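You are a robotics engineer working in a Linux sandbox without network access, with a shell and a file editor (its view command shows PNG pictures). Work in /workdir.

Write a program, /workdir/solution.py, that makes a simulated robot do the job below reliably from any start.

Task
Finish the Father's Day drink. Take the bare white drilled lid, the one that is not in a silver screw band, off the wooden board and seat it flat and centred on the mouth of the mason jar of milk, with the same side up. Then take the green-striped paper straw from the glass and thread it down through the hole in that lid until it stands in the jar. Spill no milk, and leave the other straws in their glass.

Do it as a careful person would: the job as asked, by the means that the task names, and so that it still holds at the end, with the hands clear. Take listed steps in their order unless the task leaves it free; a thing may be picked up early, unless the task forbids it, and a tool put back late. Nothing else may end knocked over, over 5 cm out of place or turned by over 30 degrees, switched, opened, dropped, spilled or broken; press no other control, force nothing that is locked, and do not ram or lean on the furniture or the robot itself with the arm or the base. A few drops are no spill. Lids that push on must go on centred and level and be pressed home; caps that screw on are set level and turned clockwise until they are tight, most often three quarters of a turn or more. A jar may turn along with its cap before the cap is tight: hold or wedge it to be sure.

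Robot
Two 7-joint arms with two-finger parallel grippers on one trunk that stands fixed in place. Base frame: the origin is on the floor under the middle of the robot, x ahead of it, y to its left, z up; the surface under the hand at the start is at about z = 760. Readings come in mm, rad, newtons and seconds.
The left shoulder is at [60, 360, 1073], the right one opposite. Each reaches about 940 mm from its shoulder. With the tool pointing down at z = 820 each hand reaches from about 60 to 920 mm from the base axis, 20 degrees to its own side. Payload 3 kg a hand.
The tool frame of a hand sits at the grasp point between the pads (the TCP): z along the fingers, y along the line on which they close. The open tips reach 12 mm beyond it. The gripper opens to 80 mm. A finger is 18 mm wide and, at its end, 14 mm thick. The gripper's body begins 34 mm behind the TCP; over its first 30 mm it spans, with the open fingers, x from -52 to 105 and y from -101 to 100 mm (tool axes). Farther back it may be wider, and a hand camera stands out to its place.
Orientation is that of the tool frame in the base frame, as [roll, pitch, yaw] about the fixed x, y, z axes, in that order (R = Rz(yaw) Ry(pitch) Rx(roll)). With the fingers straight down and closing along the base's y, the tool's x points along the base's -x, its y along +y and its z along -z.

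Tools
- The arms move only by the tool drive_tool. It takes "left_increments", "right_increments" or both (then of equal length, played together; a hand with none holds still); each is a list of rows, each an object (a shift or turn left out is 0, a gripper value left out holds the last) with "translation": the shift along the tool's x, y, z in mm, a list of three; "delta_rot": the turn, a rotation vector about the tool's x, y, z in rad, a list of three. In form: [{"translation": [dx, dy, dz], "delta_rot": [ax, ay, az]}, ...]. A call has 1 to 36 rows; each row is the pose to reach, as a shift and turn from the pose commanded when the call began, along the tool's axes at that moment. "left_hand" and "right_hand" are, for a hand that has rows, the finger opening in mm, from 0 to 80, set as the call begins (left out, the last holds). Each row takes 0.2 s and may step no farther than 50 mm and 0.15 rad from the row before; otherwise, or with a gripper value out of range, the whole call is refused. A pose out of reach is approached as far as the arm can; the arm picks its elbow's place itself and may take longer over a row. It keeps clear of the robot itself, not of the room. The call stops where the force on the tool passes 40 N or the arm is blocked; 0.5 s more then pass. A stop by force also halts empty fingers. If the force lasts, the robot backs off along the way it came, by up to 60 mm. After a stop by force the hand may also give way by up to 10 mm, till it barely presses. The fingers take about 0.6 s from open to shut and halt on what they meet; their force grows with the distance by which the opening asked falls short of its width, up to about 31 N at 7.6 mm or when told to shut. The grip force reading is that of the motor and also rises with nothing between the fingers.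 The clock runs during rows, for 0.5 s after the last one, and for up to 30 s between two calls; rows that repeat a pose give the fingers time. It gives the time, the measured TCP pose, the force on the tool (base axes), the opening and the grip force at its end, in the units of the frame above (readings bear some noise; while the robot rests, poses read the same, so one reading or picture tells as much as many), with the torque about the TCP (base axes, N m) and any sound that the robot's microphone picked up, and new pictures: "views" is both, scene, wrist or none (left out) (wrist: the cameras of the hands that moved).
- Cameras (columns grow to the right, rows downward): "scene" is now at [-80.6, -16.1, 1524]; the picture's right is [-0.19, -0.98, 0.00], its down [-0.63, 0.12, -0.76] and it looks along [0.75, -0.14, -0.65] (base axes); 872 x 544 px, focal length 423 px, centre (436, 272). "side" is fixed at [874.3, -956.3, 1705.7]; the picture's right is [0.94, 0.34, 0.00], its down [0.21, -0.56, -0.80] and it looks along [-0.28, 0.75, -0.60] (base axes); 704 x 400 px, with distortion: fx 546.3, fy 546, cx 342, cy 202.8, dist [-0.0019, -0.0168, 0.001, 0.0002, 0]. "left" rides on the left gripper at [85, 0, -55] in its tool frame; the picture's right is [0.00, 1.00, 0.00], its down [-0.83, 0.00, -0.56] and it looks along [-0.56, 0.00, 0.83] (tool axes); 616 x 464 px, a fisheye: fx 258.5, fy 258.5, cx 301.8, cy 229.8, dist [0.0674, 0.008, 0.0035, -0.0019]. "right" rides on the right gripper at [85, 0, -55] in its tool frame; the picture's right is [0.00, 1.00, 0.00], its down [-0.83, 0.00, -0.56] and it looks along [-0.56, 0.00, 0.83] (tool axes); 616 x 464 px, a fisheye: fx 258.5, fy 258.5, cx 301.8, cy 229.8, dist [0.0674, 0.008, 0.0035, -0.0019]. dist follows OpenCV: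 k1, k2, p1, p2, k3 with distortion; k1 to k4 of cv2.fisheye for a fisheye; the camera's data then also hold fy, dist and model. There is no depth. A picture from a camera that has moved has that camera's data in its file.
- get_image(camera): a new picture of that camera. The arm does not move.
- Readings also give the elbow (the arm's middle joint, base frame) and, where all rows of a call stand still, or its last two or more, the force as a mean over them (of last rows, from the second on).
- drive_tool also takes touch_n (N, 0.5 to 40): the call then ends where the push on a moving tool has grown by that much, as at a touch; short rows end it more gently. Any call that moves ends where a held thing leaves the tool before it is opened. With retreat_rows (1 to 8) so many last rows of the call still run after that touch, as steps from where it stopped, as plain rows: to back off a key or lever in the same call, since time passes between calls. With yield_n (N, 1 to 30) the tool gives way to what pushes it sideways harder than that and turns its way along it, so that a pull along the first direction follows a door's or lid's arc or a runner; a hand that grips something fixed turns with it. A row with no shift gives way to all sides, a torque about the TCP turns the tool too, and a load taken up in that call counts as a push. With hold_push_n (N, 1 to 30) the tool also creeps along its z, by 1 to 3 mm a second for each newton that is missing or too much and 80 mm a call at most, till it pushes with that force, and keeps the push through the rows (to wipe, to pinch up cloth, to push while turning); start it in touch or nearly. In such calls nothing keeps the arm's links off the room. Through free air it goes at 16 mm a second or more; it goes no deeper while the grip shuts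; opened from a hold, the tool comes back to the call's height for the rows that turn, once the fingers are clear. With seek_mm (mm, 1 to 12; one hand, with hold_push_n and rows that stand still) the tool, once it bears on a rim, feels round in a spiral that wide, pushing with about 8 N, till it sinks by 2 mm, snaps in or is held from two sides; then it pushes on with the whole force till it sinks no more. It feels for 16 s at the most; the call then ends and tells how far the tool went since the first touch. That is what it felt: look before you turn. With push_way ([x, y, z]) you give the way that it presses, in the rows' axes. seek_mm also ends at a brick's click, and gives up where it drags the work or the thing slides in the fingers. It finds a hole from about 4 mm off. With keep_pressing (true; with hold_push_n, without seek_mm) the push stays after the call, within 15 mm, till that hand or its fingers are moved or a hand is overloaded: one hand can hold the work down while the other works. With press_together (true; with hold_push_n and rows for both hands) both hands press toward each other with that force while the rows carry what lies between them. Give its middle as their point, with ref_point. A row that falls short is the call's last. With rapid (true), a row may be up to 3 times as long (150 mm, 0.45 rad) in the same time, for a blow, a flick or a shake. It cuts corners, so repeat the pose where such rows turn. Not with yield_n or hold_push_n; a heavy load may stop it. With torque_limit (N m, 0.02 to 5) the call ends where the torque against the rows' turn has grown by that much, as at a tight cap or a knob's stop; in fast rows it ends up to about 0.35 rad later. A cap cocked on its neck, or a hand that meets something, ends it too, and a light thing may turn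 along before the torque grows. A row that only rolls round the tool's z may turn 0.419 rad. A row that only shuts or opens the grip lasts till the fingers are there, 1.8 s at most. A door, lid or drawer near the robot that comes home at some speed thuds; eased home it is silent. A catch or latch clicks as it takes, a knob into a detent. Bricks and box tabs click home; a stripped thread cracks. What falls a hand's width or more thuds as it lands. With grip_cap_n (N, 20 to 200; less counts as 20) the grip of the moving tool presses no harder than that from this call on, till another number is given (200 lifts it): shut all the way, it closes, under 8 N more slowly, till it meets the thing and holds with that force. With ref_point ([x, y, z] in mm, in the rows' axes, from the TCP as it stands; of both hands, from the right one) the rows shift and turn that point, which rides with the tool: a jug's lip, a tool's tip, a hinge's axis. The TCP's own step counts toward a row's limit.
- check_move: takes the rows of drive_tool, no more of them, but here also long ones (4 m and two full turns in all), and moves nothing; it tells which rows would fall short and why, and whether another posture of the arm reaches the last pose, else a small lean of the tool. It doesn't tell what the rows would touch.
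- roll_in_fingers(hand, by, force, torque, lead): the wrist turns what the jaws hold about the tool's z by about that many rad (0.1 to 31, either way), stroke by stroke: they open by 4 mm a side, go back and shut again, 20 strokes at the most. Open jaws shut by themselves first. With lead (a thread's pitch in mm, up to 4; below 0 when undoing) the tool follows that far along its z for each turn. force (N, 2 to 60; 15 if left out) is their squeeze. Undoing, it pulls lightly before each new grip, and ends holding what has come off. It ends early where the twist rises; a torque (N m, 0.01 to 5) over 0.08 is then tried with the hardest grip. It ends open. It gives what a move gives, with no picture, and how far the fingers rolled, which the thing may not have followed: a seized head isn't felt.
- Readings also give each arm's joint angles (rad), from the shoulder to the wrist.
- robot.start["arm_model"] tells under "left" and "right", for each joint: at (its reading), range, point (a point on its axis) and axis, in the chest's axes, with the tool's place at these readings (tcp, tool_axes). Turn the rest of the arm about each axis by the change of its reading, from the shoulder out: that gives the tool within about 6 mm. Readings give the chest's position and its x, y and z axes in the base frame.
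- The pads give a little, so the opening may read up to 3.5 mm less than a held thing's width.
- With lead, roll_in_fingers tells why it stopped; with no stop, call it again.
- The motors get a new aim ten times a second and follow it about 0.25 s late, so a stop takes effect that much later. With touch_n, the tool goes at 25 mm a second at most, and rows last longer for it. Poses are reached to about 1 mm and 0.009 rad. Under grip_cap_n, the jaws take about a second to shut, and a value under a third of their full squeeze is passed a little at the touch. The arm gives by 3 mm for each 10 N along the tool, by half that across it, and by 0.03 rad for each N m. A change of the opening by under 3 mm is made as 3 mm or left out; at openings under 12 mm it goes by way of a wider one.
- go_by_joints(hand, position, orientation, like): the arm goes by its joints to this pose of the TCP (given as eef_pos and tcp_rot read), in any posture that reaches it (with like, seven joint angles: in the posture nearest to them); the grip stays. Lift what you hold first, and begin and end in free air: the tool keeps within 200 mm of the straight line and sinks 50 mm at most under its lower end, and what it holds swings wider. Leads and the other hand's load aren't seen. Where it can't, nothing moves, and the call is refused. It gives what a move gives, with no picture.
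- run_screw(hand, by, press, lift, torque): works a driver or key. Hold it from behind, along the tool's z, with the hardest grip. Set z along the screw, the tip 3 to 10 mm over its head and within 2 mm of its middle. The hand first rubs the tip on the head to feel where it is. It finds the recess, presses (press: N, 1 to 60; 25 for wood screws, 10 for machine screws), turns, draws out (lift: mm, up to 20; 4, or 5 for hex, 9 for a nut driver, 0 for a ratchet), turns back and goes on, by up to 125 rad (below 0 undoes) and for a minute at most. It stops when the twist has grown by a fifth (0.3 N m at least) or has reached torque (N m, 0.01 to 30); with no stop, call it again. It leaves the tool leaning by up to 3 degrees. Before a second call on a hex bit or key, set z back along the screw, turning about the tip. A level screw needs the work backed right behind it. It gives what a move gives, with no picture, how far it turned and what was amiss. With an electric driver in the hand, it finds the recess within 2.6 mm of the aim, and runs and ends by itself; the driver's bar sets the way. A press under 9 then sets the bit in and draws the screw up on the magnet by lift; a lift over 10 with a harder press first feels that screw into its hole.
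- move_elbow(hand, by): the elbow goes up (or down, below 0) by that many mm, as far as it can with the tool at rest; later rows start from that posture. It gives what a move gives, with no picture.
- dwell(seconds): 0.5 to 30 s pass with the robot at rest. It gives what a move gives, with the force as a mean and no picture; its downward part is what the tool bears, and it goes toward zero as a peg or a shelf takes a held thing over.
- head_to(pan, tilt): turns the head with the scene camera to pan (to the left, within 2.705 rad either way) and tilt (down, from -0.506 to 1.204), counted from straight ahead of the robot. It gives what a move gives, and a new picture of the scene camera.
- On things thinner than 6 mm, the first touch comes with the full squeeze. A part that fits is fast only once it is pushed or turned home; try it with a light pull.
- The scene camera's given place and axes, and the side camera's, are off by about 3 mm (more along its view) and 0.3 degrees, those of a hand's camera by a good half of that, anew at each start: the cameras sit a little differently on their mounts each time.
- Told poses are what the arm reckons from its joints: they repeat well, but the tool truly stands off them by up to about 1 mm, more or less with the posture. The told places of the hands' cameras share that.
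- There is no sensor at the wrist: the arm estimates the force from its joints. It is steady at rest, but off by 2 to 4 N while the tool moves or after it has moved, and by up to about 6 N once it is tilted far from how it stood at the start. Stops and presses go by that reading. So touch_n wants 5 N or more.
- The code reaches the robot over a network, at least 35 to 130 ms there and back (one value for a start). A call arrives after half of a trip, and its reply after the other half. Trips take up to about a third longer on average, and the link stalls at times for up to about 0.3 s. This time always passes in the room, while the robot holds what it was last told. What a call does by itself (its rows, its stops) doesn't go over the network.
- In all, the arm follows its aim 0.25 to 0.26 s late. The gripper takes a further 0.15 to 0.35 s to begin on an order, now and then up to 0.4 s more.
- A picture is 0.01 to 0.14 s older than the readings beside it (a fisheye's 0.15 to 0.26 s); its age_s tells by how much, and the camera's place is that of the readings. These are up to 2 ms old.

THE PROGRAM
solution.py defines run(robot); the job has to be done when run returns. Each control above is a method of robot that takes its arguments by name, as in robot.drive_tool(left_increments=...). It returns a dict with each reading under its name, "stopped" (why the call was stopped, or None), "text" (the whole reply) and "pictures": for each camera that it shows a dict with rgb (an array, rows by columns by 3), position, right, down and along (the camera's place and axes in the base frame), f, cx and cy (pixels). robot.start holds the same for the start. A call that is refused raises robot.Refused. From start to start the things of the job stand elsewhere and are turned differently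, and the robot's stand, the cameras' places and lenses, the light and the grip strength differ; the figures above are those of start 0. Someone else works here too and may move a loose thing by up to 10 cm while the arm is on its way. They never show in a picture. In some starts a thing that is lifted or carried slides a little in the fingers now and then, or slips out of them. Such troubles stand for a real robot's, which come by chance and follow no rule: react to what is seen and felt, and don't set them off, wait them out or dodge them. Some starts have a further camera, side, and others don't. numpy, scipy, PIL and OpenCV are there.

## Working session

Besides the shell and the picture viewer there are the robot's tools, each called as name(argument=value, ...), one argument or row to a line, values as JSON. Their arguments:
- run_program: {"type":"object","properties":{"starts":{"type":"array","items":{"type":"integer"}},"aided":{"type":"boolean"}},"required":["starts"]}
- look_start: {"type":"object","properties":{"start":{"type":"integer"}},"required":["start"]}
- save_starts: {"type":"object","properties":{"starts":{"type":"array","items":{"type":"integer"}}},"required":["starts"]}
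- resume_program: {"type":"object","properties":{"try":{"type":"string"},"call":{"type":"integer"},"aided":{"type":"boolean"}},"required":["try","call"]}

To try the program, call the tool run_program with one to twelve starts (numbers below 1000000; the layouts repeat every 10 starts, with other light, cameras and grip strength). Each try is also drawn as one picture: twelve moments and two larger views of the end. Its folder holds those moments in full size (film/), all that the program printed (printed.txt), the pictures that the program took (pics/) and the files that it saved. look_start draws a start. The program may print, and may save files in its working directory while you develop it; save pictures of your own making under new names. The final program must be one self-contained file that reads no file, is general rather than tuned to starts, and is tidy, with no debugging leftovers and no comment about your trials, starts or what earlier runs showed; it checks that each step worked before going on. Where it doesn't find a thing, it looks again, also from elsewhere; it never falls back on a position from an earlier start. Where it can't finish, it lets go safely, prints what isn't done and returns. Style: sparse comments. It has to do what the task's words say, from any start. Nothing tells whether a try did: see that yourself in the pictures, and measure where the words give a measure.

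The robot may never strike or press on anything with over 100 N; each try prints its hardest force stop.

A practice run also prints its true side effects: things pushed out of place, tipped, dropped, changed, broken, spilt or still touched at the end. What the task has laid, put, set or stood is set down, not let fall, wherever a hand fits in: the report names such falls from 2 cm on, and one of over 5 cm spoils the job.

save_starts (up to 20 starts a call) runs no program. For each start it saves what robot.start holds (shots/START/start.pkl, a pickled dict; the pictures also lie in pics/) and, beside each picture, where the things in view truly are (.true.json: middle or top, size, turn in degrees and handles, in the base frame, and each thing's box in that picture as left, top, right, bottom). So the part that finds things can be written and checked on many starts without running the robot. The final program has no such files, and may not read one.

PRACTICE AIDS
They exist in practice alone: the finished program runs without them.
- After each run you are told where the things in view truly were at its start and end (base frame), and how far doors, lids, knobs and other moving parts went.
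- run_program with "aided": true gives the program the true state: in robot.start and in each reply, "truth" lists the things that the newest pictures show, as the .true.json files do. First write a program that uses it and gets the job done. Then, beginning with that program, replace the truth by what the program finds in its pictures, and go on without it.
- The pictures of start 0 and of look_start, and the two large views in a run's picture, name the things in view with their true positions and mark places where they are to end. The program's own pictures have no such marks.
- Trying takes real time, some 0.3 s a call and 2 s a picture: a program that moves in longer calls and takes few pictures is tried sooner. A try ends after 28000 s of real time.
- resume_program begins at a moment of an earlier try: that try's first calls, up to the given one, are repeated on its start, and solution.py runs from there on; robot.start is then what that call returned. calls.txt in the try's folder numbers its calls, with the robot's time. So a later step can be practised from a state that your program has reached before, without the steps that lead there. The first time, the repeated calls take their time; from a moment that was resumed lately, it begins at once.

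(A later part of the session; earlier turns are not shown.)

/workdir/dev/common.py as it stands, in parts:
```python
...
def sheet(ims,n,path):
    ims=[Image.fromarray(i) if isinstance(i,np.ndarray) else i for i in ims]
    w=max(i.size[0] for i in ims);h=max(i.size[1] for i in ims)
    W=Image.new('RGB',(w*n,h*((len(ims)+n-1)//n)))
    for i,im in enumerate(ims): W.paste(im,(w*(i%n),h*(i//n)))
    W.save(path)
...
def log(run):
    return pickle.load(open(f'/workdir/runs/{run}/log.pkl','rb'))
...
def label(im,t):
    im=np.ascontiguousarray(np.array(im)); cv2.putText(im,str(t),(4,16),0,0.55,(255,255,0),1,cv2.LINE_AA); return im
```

```bash
cd /workdir && ls && ls runs && cat dev/lib1.py && cat dev/view.py && cat dev/common.py
```

```text
dev
pics
runs
shots
solution.py
start0
002_start9
003_start1
004_start0
005_start0
005_start2
006_start0
006_start2
007_start0
007_start2
007_start4
007_start5
008_start0
008_start2
008_start4
009_start0
010_start0
010_start1
010_start2
010_start3
010_start4
010_start5
011_start0
011_start1
011_start2
011_start3
011_start4
011_start5
012_start0
012_start1
013_start20
013_start21
013_start22
014_start20
014_start21
015_start21
016_start21
017_start21
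017_start22
017_start23
017_start24
017_start25
017_start26
017_start27
017_start28
017_start29
018_start28
019_start21
020_start21
021_start28
022_start22
022_start23
022_start24
022_start25
022_start26
022_start27
022_start29
import numpy as np, cv2
from scipy.spatial.transform import Rotation as Rot

UP = np.array([0.0, 0.0, 1.0])
CAMERA = np.array([85.0, 0.0, -55.0])
def unit(v):
    v = np.asarray(v, float); return v / np.linalg.norm(v)
def turn(axis, a):
    return Rot.from_euler(axis, a).as_matrix()
def down(yaw=0.0, lean=0.0):
    return turn('z', yaw) @ turn('y', -lean) @ np.diag([-1.0, 1.0, -1.0])

class Hand:
    def __init__(self, robot, side, st):
        self.robot, self.side, self.st = robot, side, st
        self.shoulder = np.array([60.0, 360.0 if side == 'left' else -360.0, 1073.0])
        self.read(robot.start)
        self.aim = self.pos, self.rot
    def read(self, reply):
        self.st.update(reply)
        self.pos = np.array(reply[self.side + '_eef_pos'], float)
        self.rot = Rot.from_euler('xyz', reply[self.side + '_tcp_rot']).as_matrix()
        self.opening = reply[self.side + '_opening']
        self.squeeze = reply[self.side + '_grip_force']
        self.force = np.array(reply[self.side + '_ft_force'])
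    def bearing(self, p):
        return np.arctan2(p[1] - self.shoulder[1], p[0] - self.shoulder[0])
    def drive(self, rows, opening=None, **kw):
        kw[self.side + '_increments'] = rows
        if opening is not None: kw[self.side + '_hand'] = float(opening)
        reply = self.robot.drive_tool(**kw)
        self.read(reply)
        return reply['stopped']
    def move(self, pos, rot=None, opening=None, step=35.0, **kw):
        pos = np.asarray(pos, float)
        rot = self.aim[1] if rot is None else rot
        p0, r0 = self.aim
        d, w = r0.T @ (pos - p0), Rot.from_matrix(r0.T @ rot).as_rotvec()
        n = int(np.clip(np.ceil(max(np.linalg.norm(d) / step, np.linalg.norm(w) / 0.12)), 1, 35))
        parts = np.minimum(np.arange(1, n + 2) / n, 1)
        stopped = self.drive([{'translation': (d * k).tolist(), 'delta_rot': (w * k).tolist()} for k in parts], opening, **kw)
        e, a = np.linalg.norm(self.pos - pos), Rot.from_matrix(self.rot.T @ rot).magnitude()
        there = not stopped and e < 2 and a < 0.02
        self.aim = (pos, rot) if there else (self.pos, self.rot)
        if not there and 'touch_n' not in kw and (e > 4 or stopped): print('  off', self.side, np.round(pos), 'by %.1f %.3f' % (e, a), self.force, (stopped or '')[:62])
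        return there
    def grip(self, opening, rows=2):
        return self.drive([{}] * rows, opening)
    def look(self, tag=''):
        reply = self.robot.get_image(camera=self.side)
        self.st.update(reply)
        log_picture(self, tag, self.st)
        return reply['pictures'][self.side]

import pickle
LOG = []
def log_picture(hand, tag, reply):
    LOG.append(dict(tag=tag, side=hand.side, pic=reply['pictures'][hand.side], truth=reply.get('truth'),
                    st={k: v for k, v in reply.items() if k not in ('pictures', 'truth', 'text', 'arm_model')}))
def save_log():
    pickle.dump(LOG, open('log.pkl', 'wb'))
SEEN = {}
def truth(st, name):
    T = [t for t in st.get('truth', []) if t['name'] == name]
    if T: SEEN[name] = T[0]
    return SEEN[name]
def tr(st, name):
    t = truth(st, name); return t['centre'], t['yaw'], t['tilt']
class View:
    """One picture with the geometry of its camera."""

    def __init__(self, picture):
        self.eye = np.array(picture['position'], float)
        self.axes = np.array([picture[k] for k in ('right', 'down', 'along')], float)
        self.focal = np.array([picture['f'], picture.get('fy', picture['f'])])
        self.middle = np.array([picture['cx'], picture['cy']])
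        self.lens = picture['dist'] if picture.get('model') == 'fisheye' else None
        self.log = np.log(picture['rgb'].astype(np.float32) + 12)

    def project(self, points):
        p = (np.asarray(points, float) - self.eye) @ self.axes.T
        if self.lens is None:
            return self.middle + self.focal * p[..., :2] / np.maximum(p[..., 2:], 1e-3)
        r = np.maximum(np.hypot(p[..., 0], p[..., 1]), 1e-9)
        angle = np.arctan2(r, p[..., 2])
        bent = angle * np.polyval([*self.lens[::-1], 1.0], np.minimum(angle, 1.5) ** 2)
        return self.middle + self.focal * p[..., :2] * (bent / r)[..., None]

    def sample(self, points, image=None):
        image = self.log if image is None else image
        at = self.project(points)
        rows_columns = np.stack([at[..., 1], at[..., 0]])
        if image.ndim == 2:
            return ndimage.map_coordinates(image, rows_columns, order=1, mode='nearest')
        return np.stack([ndimage.map_coordinates(image[..., c], rows_columns, order=1, mode='nearest')
                         for c in range(image.shape[2])], -1)

    def pixel_size(self, point):
        return np.linalg.norm(point - self.eye) / self.focal[0]
import pickle, json, glob, numpy as np, cv2
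from PIL import Image
def load(s):
    d=pickle.load(open(f'/workdir/shots/{s}/start.pkl','rb'))
    T={}
    for f in glob.glob(f'/workdir/shots/{s}/pics/*.true.json'):
        for t in json.load(open(f))['things']: T[t['name']]=t
    return d,T
def project(p,P):
    P=np.asarray(P,float); d=P-p['position']
    x,y,z=d@p['right'],d@p['down'],d@p['along']
    if p.get('model')=='fisheye':
        r=np.hypot(x,y); th=np.arctan2(r,z); k=p['dist']; t2=th*th
        td=th*(1+t2*(k[0]+t2*(k[1]+t2*(k[2]+t2*k[3])))); s=td/np.maximum(r,1e-9)
        return np.stack([p['cx']+p['f']*x*s,p['cy']+p['fy']*y*s],-1)
    x=x/z;y=y/z
    if 'dist' in p:
        k1,k2,p1,p2,k3=p['dist']; r2=x*x+y*y; g=1+r2*(k1+r2*(k2+r2*k3))
        x,y=x*g+2*p1*x*y+p2*(r2+2*x*x), y*g+p1*(r2+2*y*y)+2*p2*x*y
    return np.stack([p['cx']+p['f']*x,p['cy']+p.get('fy',p['f'])*y],-1)
def crop(im,c,h,scale):
    c=np.round(c).astype(int)
    I=Image.fromarray(im).crop((c[0]-h,c[1]-h,c[0]+h,c[1]+h))
    return I.resize((int(2*h*scale),)*2,Image.BICUBIC)
def sheet(ims,n,path):
    ims=[Image.fromarray(i) if isinstance(i,np.ndarray) else i for i in ims]
    w=max(i.size[0] for i in ims);h=max(i.size[1] for i in ims)
    W=Image.new('RGB',(w*n,h*((len(ims)+n-1)//n)))
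    for i,im in enumerate(ims): W.paste(im,(w*(i%n),h*(i//n)))
    W.save(path)
def pic(f):
    p=json.load(open(f.replace('.png','.json')))
    for k in ('position','right','down','along','dist'):
        if k in p: p[k]=np.array(p[k],float)
    p['rgb']=np.array(Image.open(f).convert('RGB'))
    return p
def log(run):
    return pickle.load(open(f'/workdir/runs/{run}/log.pkl','rb'))
def tagged(L,tag):
    return [e for e in L if e['tag']==tag]
def tru(e,name):
    T=[t for t in (e['truth'] or []) if t['name']==name]
    return np.array(T[0]['centre'],float) if T else None
def label(im,t):
    im=np.ascontiguousarray(np.array(im)); cv2.putText(im,str(t),(4,16),0,0.55,(255,255,0),1,cv2.LINE_AA); return im
```

```bash
cd /workdir && cat dev/e11.py && cat shots/0/pics/*scene*.true.json | head -c 5000
```

```text
def run(robot):
    try: job(robot)
    finally: save_log()
def job(robot):
    st = {}
    L, R = Hand(robot, 'left', st), Hand(robot, 'right', st)
    LID, JAR, STRAW = 'drilled jar lid', 'mason jar', 'paper straw'
    c = lambda n: np.array(truth(st, n)['centre'], float)
    lid, jar = c(LID), c(JAR)
    green = [t for t in st['truth'] if t['name'] == STRAW]
    straw0 = lid + [302, -396, 63]
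    park = {L: [430, 380, 1120], R: [430, -450, 1150]}
    def pick(H):
        lid = c(LID); Q = down(H.bearing(lid))
        H.move(lid + [0, 0, 130], Q, 80); H.look('lid130'); moved('lid', lid, c(LID)); lid = c(LID)
        H.move(lid + [0, 0, 45], Q); H.look('lid45'); lid = c(LID)
        H.move(lid + [0, 0, 17], Q)
        H.move(lid + [0, 0, 5], Q, step=1, touch_n=5)
        z = H.pos[2] + 0.3
        H.move([lid[0], lid[1], z], Q); H.look('lidgrasp')
        H.grip(62, 4)
        H.move([lid[0], lid[1], z + 25], step=10); H.look('lidheld')
        print('held', H.opening, H.squeeze, tr(st, LID), z)
        return z
    R.move(park[R], down())
    z = pick(L); H = L
    jar = c(JAR)
    if np.hypot(*(jar - L.shoulder)[:2]) > 780:
        spot = lid + [-30, -65, 0]
        L.move([spot[0], spot[1], z + 25], step=15); L.move([spot[0], spot[1], z + 0.5], step=8); L.grip(80, 3)
        L.move([spot[0], spot[1], 950]); L.move(park[L], down()); H = R
        R.move([spot[0] - 50, spot[1] - 50, 1050], down(R.bearing(spot)))
        z = pick(R)
    yaw = H.bearing(jar) - 1.5
    Q = down(yaw)
    H.move([H.pos[0], H.pos[1], 1030], step=25)
    if H is R: Q = down(-1.4)
    H.move([jar[0], jar[1], 1030] - 85 * Q[:, 0], Q, step=25); H.look('jartop'); moved('jar', jar, c(JAR)); jar = c(JAR)
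    H.move([jar[0], jar[1], 1000], step=20); H.look('jar100'); jar = c(JAR)
    H.move([jar[0], jar[1], 940], step=20); H.look('jar45'); jar = c(JAR)
    print('held', H.opening, H.squeeze, tr(st, LID))
    if H.opening < 60 or H.squeeze < 5: print('LOST LID'); return
    H.move([jar[0], jar[1], z + 92], step=15)
    H.move([jar[0], jar[1], z + 82], step=1, touch_n=5); print('touch', H.pos[2] - z, H.force, tr(st, LID))
    H.grip(80, 3)
    H.move([jar[0], jar[1], 935], step=15); H.look('seated45'); print('seated', tr(st, LID), tr(st, JAR))
    H.move([jar[0], jar[1], 1030], step=25)
    H.move([jar[0], jar[1], 1030] - 85 * Q[:, 0], step=25); H.look('seatedtop')
    if H is L: L.move(park[L], down())
    for y, yaw in ((-60, 0.0), (-340, 0.3)):
        R.move([620, y, 1150], down(yaw, 0.2)); R.look('survey')
    S = [t for t in st['truth'] if t['name'] == STRAW]
    moved('straw', straw0, S[0]['centre'])
    straw = np.array(S[0]['centre'], float)
    az = np.radians(-157.5)
    ax = np.array([np.sin(.445) * np.cos(az), np.sin(.445) * np.sin(az), np.cos(.445)])
    top = straw + 98.5 * ax
    G = down(az + np.pi, 0.445) @ turn('z', -np.radians(22.5))
    for roll in (1.3, -0.7, 0):
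        R.move(top + 70 * ax, G @ turn('z', roll), 40); R.look('straw70')
    moved('straw2', straw, c(STRAW)); top = c(STRAW) + 98.5 * ax
    R.move(top + 20 * ax, G, 26, step=20); R.look('straw20')
    R.move(top - 16 * ax, step=6)
    for k in range(12):
        R.grip(12.5 + 0.7 * (k % 5), 1); R.grip(5.8, 2); print('(%.1f %.1f)' % (R.opening, R.squeeze), end='')
        if R.squeeze > 0.9 and R.opening < 5.75: break
    R.look('strawgrip')
    R.move(top + 115 * ax, step=10); R.look('strawup'); print('lifted', R.opening, R.squeeze, tr(st, STRAW))
    jar = c(JAR)
    b = L.bearing(jar); V = down(b + np.pi / 2)
    R.move([R.pos[0], R.pos[1], 1120], step=20)
    R.move([jar[0], jar[1], 1120], V, step=20); R.look('r55'); print('over', R.opening, R.squeeze, tr(st, STRAW), tr(st, JAR))
    W = down(b, 0.9)
    eye = np.array([jar[0] - 200 * np.cos(b), jar[1] - 200 * np.sin(b), 884 + 85])
    wp = eye - W @ CAMERA
    L.move(wp - 100 * np.array([np.cos(b), np.sin(b), 0]), W); L.move(wp, W)
    L.look('l55')
    for h in (25, 6):
        R.move([jar[0], jar[1], 884 + 181 + h], step=10); R.look('r%d' % h); L.look('l%d' % h)
    R.move([jar[0], jar[1], 884 + 181 - 12], step=2); R.look('rin'); L.look('lin')
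    print('in', R.opening, R.squeeze, R.force, tr(st, STRAW), tr(st, LID))
    L.move(wp - 100 * np.array([np.cos(b), np.sin(b), 0]), W)
    if c(STRAW)[2] > 884 + 98.5 - 7: print('MISSED'); R.move(R.pos + [0, 0, 30]); return
    R.move([jar[0], jar[1], 768 + 181], step=6); R.look('rdeep'); L.look('ldeep')
    print('deep', R.opening, R.squeeze, R.force, tr(st, STRAW), tr(st, LID))
    R.grip(30, 3); R.move([jar[0], jar[1], 1050], step=15); R.look('rend'); L.look('lend')
    print('end', tr(st, STRAW), tr(st, LID), tr(st, JAR))

def moved(n, a, b):
    if np.linalg.norm(np.subtract(a, b)) > 3: print('MOVED', n, a, b)
{"time_s": 0.0, "things": [{"name": "drilled jar lid", "centre": [550.0, 170.0, 795.0], "size": [68.0, 68.0, 4.0], "yaw": -90.0, "tilt": 0, "foot_top_z": [793.0, 797.0], "box": [278, 344, 311, 370]}, {"name": "mason jar", "centre": [461.0, -98.0, 821.0], "size": [76.0, 76.0, 122.0], "yaw": -115.0, "tilt": 0, "foot_top_z": [760.0, 882.0], "box": [404, 331, 443, 393]}, {"name": "paper straw", "centre": [852.0, -226.0, 858.0], "size": [6.0, 6.0, 197.0], "yaw": -156.0, "tilt": 25, "foot_top_z": [768.0, 949.0], "box": [437, 212, 455, 251]}, {"name": "bottle cap", "centre": [510.0, -430.0, 977.0], "size": [45.0, 45.0, 17.0], "yaw": -105.0, "tilt": 0, "foot_top_z": [968.0, 985.0], "box": [567, 259, 592, 280]}, {"name": "original almond milk bottle", "centre": [510.0, -430.0, 871.0], "size": [86.0, 86.0, 222.0], "yaw": -105.0, "tilt": 0, "foot_top_z": [760.0, 982.0], "box": [541, 272, 592, 352]}, {"name": "screw band", "centre": [653.0, 83.0, 801.0], "size": [72.0, 72.0, 16.0], "yaw": -15.0, "tilt": 180, "foot_top_z": [793.0, 808.0], "box": [318, 303, 350, 328]}, {"name": "pine backing board", "centre": [591.0, 240.0, 776.0], "size": [410.0, 268.0, 33.0], "yaw": -90.0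, "tilt": 0, "foot_top_z": [760.0, 793.0], "box": [144, 296, 362, 427]}, {"name": "pilot-holed jar lid", "centre": [653.0, 83.0, 796.0], "size": [68.0, 68.0, 4.0], "yaw": -15.0, "tilt": 180, "foot_top_z": [794.0, 798.0], "box": [320, 307, 349, 324]}, {"name": "clippers handle", "centre": [663.0, -200.0, 765.0], "moves": "turns", "axis": [0.0, 0.0, -1.0], "pivot": [705.0, -170.0, 765.0], "now": 20.0, "shut_open": [0.0, 20.0], "box": [427, 293, 469, 316]}]}
```

View /workdir/start0/pics/000_scene.png

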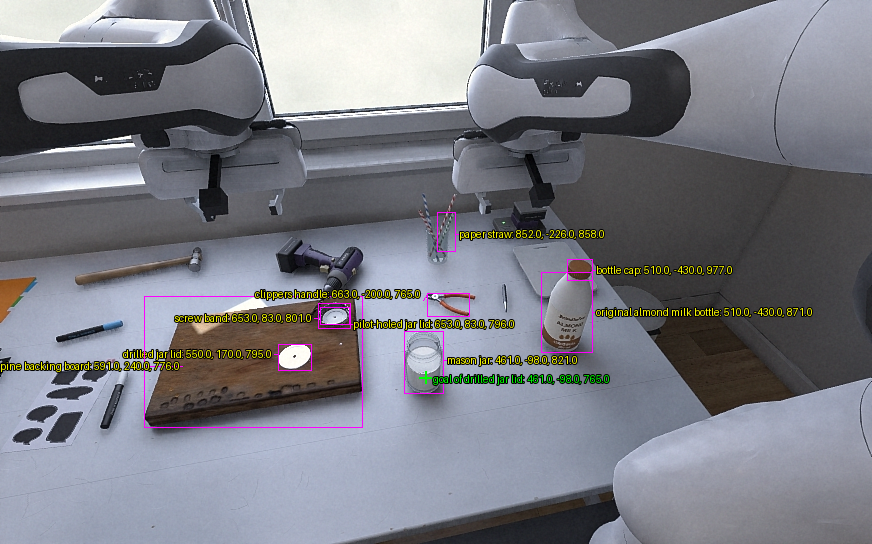

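```bash
cd /workdir && cat > dev/v1.py <<'E'
import sys; sys.path.insert(0,'dev')
from common import *
L=log('014_start20')
print([e['tag'] for e in L])
ims=[label(e['pic']['rgb'],e['tag']) for e in L if e['tag'] in ('lid130','lid45','lidheld','jartop','jar100','jar45','seated45','seatedtop')]
ims=[cv2.resize(i,(462,348),interpolation=cv2.INTER_AREA) for i in ims]
sheet(ims,4,'/tmp/a.png')
E
python dev/v1.py
```

```text
['lid130', 'lid45', 'lidgrasp', 'lidheld', 'jartop', 'jar100', 'jar45', 'seated45', 'seatedtop', 'survey', 'survey', 'straw70', 'straw70', 'straw70', 'straw20', 'strawgrip', 'strawup', 'r55', 'l55', 'r25', 'l25', 'r6', 'l6', 'rin', 'lin']
```

View /tmp/a.png

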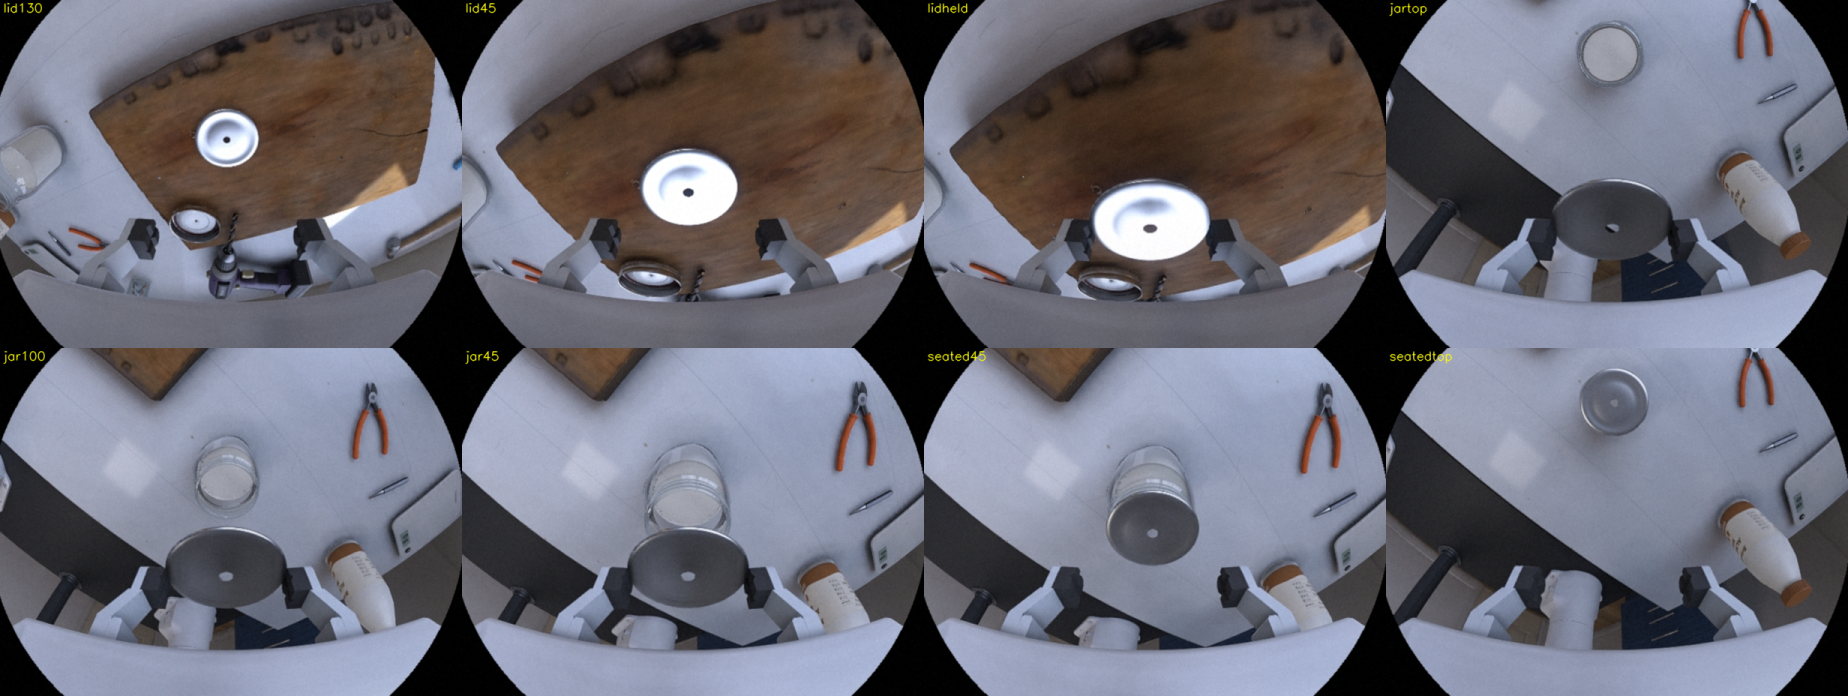

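```bash
cd /workdir && cat dev/e13.py; for r in runs/022_* runs/021_* runs/018_*; do echo == $r; cut -c1-260 $r/printed.txt | head -30; done; ls runs/022_start22
```

```text
def run(robot):
    st = {}
    H = Hand(robot, 'left', st); LID = 'drilled jar lid'
    lid = np.array(truth(st, LID)['centre'], float)
    corner = np.array([lid[0] - 93, lid[1] - 135, 0.0]); diag = unit([1, 1, 0])
    home = np.array([lid[0], lid[1], 0])
    Q = down(np.pi / 4)
    def inhand():
        u = truth(st, LID)
        return tuple(int(v) for v in np.round(H.rot.T @ (np.array(u['centre']) - H.pos))) + (u['tilt'], int((u['yaw'] + 180) % 360 - 180))
    for trial in range(2):
        lid = truth(st, LID)['centre']
        if lid[2] < 790: break
        H.move([lid[0], lid[1], 830], Q, opening=80)
        H.move([lid[0], lid[1], 806.5], step=6)
        H.grip(62, 4)
        H.move([lid[0], lid[1], 807.5], step=4)
        H.move(corner + 18 * diag + [0, 0, 807.5], step=25)
        if H.squeeze < 5: print('lost in drag'); continue
        H.grip(80, 2)
        H.move(corner + 18 * diag + [0, 0, 790], step=6)
        H.grip(50, 4); t0 = st['t']
        out = [(H.squeeze,), inhand()]; last = inhand()
        H.move(corner + 18 * diag + [0, 0, 830], step=10)
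        for k in range(10):
            H.move(home + [0, 100 * (k % 2), 830 + 40 * (k % 3 == 2)], step=25)
            now = inhand()
            if np.abs(np.subtract(now, last)).max() > 1: out.append((round(st['t'] - t0), now)); last = now
            if H.squeeze < 5: out.append('LOST'); break
        print(out, round(st['t'] - t0))
        if H.squeeze > 5: H.move(home + [0, 0, 807.5], step=8)
        H.grip(80, 3)
        H.move([H.pos[0], H.pos[1], 830], step=10)
== runs/022_start22
  off left [470.  98. 830.] by 15.9 0.002 [-0.3  0.8 -1.4] stopped in row 3 (left hand): the held thing left the tool; th
  off left [550. 220. 830.] by 132.3 0.002 [-0.8  1.  -0.8] stopped in row 1 (left hand): the held thing left the tool; th
[(20.4,), (0, 0, -5, 0, -90), (2, (6, -1, -7, 7, -91)), 'LOST'] 2
  off left [550. 220. 830.] by 0.4 0.003 [-0.3  1.1 -1. ] stopped in row 7 (left hand): the held thing left the tool; th
[(3.1,), (-12, -6, -14, 22, -78), (4, (-22, -15, 13, 48, -76)), 'LOST'] 4
== runs/022_start23
  off left [520.  48. 830.] by 0.5 0.005 [-2.3  1.1 -0.2] stopped in row 5 (left hand): the held thing left the tool; th
[(35.6,), (0, -1, -4, 0, -90), (3, (143, -33, 35, 0, -91)), 'LOST'] 3
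[(0.9,), (4, -8, -9, 24, -93), (4, (191, -18, 68, 0, -108)), 'LOST'] 4
== runs/022_start24
[(3.1,), (-2, -8, -11, 15, -91), (4, (138, -20, 35, 0, -54)), 'LOST'] 4
  off left [550. 320. 830.] by 0.6 0.002 [ 0.2  0.3 -0.1] stopped in row 5 (left hand): the held thing left the tool; th
[(32.3,), (0, 0, -5, 0, -55), (5, (-4, 1, 35, 0, -58)), 'LOST'] 5
== runs/022_start25
[(0.1,), (-6, 5, -4, 4, -90), (4, (117, -26, 35, 0, -128)), 'LOST'] 4
[(4.6,), (-1, -1, -7, 3, -120), (4, (-2, 1, -6, 3, -120)), 'LOST'] 4
== runs/022_start26
  off left [520.  98. 830.] by 0.2 0.003 [-0.8  1.   1. ] stopped in row 5 (left hand): the held thing left the tool; th
[(28.7,), (0, 0, -5, 0, -90), (4, (175, -66, 67, 0, -98)), 'LOST'] 4
== runs/022_start27
  off left [600. 270. 830.] by 0.9 0.003 [-1.  -0.1 -1.3] stopped in row 5 (left hand): the held thing left the tool; th
[(37.4,), (0, 0, -5, 0, -90), (15, (12, -11, 36, 0, -90)), 'LOST'] 15
  off left [520.  48. 830.] by 0.4 0.003 [ 1.6 -2.2 -2.1] stopped in row 5 (left hand): the held thing left the tool; th
[(37.2,), (0, 0, -5, 0, -90), (3, (145, -30, 34, 0, -89)), 'LOST'] 3
== runs/022_start29
[(1.3,), (2, 6, -8, 16, -89), (4, (192, -53, 68, 180, 39)), 'LOST'] 4
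== runs/021_start28
dragged 64.6 16.0 (1, -1, 12, 0)
open (0, 0, 13, 0) ([469.0, 98.0, 795.0], -90.0, 0)
down [470.   98.3 790.3] (1, 0, -5, 0)
regrip 65.3 16.9 [0.7 1.7 0.5] (1, -1, -5, 1)
  off left [561. 300. 812.] by 0.4 0.004 [-0.5  0.  -1.9] stopped in row 7 (left hand): the held thing left the tool; th
[(2, -1, -5, 1), (1, 0, -5, 0), (1, 0, -4, 0), (1, 0, -5, 0), (1, 0, -5, 0), (1, -1, -5, 0), (1, 0, -5, 0), (1, -1, -5, 0), (1, -1, -5, 0), (1, 0, -5, 0), (1, 0, 17, 0), 'LOST']
dragged 64.6 16.5 (0, -1, 11, 0)
open (0, -1, 12, 0) ([470.0, 97.0, 795.0], -90.0, 0)
down [469.7  97.5 789.8] (0, -1, -5, 0)
regrip 65.3 16.1 [0.3 0.4 0.6] (0, 0, -5, 0)
  off left [561. 240. 812.] by 68.8 0.003 [-1.9  1.   0. ] stopped in row 4 (left hand): the held thing left the tool; th
[(0, 0, -5, 0), (72, -16, 18, 0), 'LOST']
jar 80 80.0 [456.1 -58.8 869.5] ([456.0, -59.0, 821.0], -114.0, 0)
jar 76 76.0 [456.2 -58.7 869.5] ([456.0, -59.0, 821.0], -114.0, 0)
jar 72 72.0 [455.9 -58.8 870. ] ([456.0, -59.0, 821.0], -114.0, 0)
jar 69 69.0 [455.7 -59.  869.9] ([456.0, -59.0, 821.0], -114.0, 0)
jar 66 66.1 [455.7 -59.2 870.5] ([456.0, -59.0, 821.0], -114.0, 0)
jar 63 63.0 [456.2 -59.2 893.9] ([456.0, -59.0, 821.0], -114.0, 0)
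jar 58 58.0 [456.2 -59.1 894. ] ([456.0, -59.0, 821.0], -114.0, 0)
jar 52 52.0 [456.  -59.1 893.8] ([456.0, -59.0, 821.0], -114.0, 0)
== runs/018_start28
  off left [560. 240. 818.] by 7.6 0.002 [-0.4  1.4 -0.8] stopped in row 9 (left hand): the held thing left the tool; the commanded pose is now the 
62 0 15 [(64.6, 17.9), (1, 12, 0), (0, 11, 0), (0, 12, 0), (0, 11, 0), (2, 23, 0), 'LOST']
  off left [560. 280. 818.] by 0.4 0.003 [-0.9 -0.4 -0.7] stopped in row 11 (left hand): the held thing left the tool; the commanded pose is now the
62 0 0 [(66.5, 21.1), (0, 11, 0), (-3, 23, 0), 'LOST']
  off left [560. 280. 818.] by 8.7 0.003 [-1.9 -0.3 -0.7] stopped in row 8 (left hand): the held thing left the tool; the commanded pose is now the 
62 0 7 [(66.2, 16.0), (0, 11, 0), (0, 11, 0), (0, 11, 0), (-4, 23, 0), 'LOST']
  off left [560. 280. 818.] by 0.9 0.004 [-0.5 -0.2 -1.9] stopped in row 11 (left hand): the held thing left the tool; the commanded pose is now the
62 0 15 [(64.6, 18.4), (0, 11, 0), (1, 12, 0), (0, 12, 0), (-2, 23, 1), 'LOST']
62 0 0 [(66.5, 23.3), (1, 11, 0), (0, 11, 0), (0, 11, 0), (0, 10, 0), (1, 11, 0), (1, 10, 0)]
62 0 7 [(66.2, 15.9), (0, 12, 0), (0, 11, 0), (0, 12, 0), (0, 12, 0), (0, 12, 0), (0, 12, 0)]
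50 0 0 [(66.5, 27.0), (0, 12, 0), (0, 12, 0), (0, 12, 0), (0, 12, 0), (0, 12, 0), (0, 12, 0)]
  off left [560. 280. 818.] by 0.9 0.004 [-0.1  0.1 -0.8] stopped in row 11 (left hand): the held thing left the tool; the commanded pose is now the
50 0 15 [(64.3, 27.2), (1, 11, 0), (1, 23, 0), 'LOST']
  off left [560. 240. 818.] by 0.5 0.002 [ 0.5  2.2 -1.7] stopped in row 11 (left hand): the held thing left the tool; the commanded pose is now the
64 0 0 [(66.7, 18.4), (1, 12, 0), (0, 12, 0), (1, 23, 0), 'LOST']
64 0 15 [(64.6, 17.8), (0, 11, 0), (0, 12, 0), (0, 12, 0), (0, 12, 0), (1, 12, 0), (0, 12, 0)]
62 1.2 0 [(66.5, 20.8), (1, 12, 0), (0, 12, 0), (0, 12, 0), (0, 12, 0), (0, 12, 0), (0, 12, 0)]
  off left [559. 240. 818.] by 0.4 0.004 [ 1.3  1.2 -1.2] stopped in row 4 (left hand): the held thing left the tool; the commanded pose is now the 
62 1.2 15 [(64.6, 18.3), (1, 23, 0), 'LOST']
calls.txt
film
film.png
pics
printed.txt
solution.py
```

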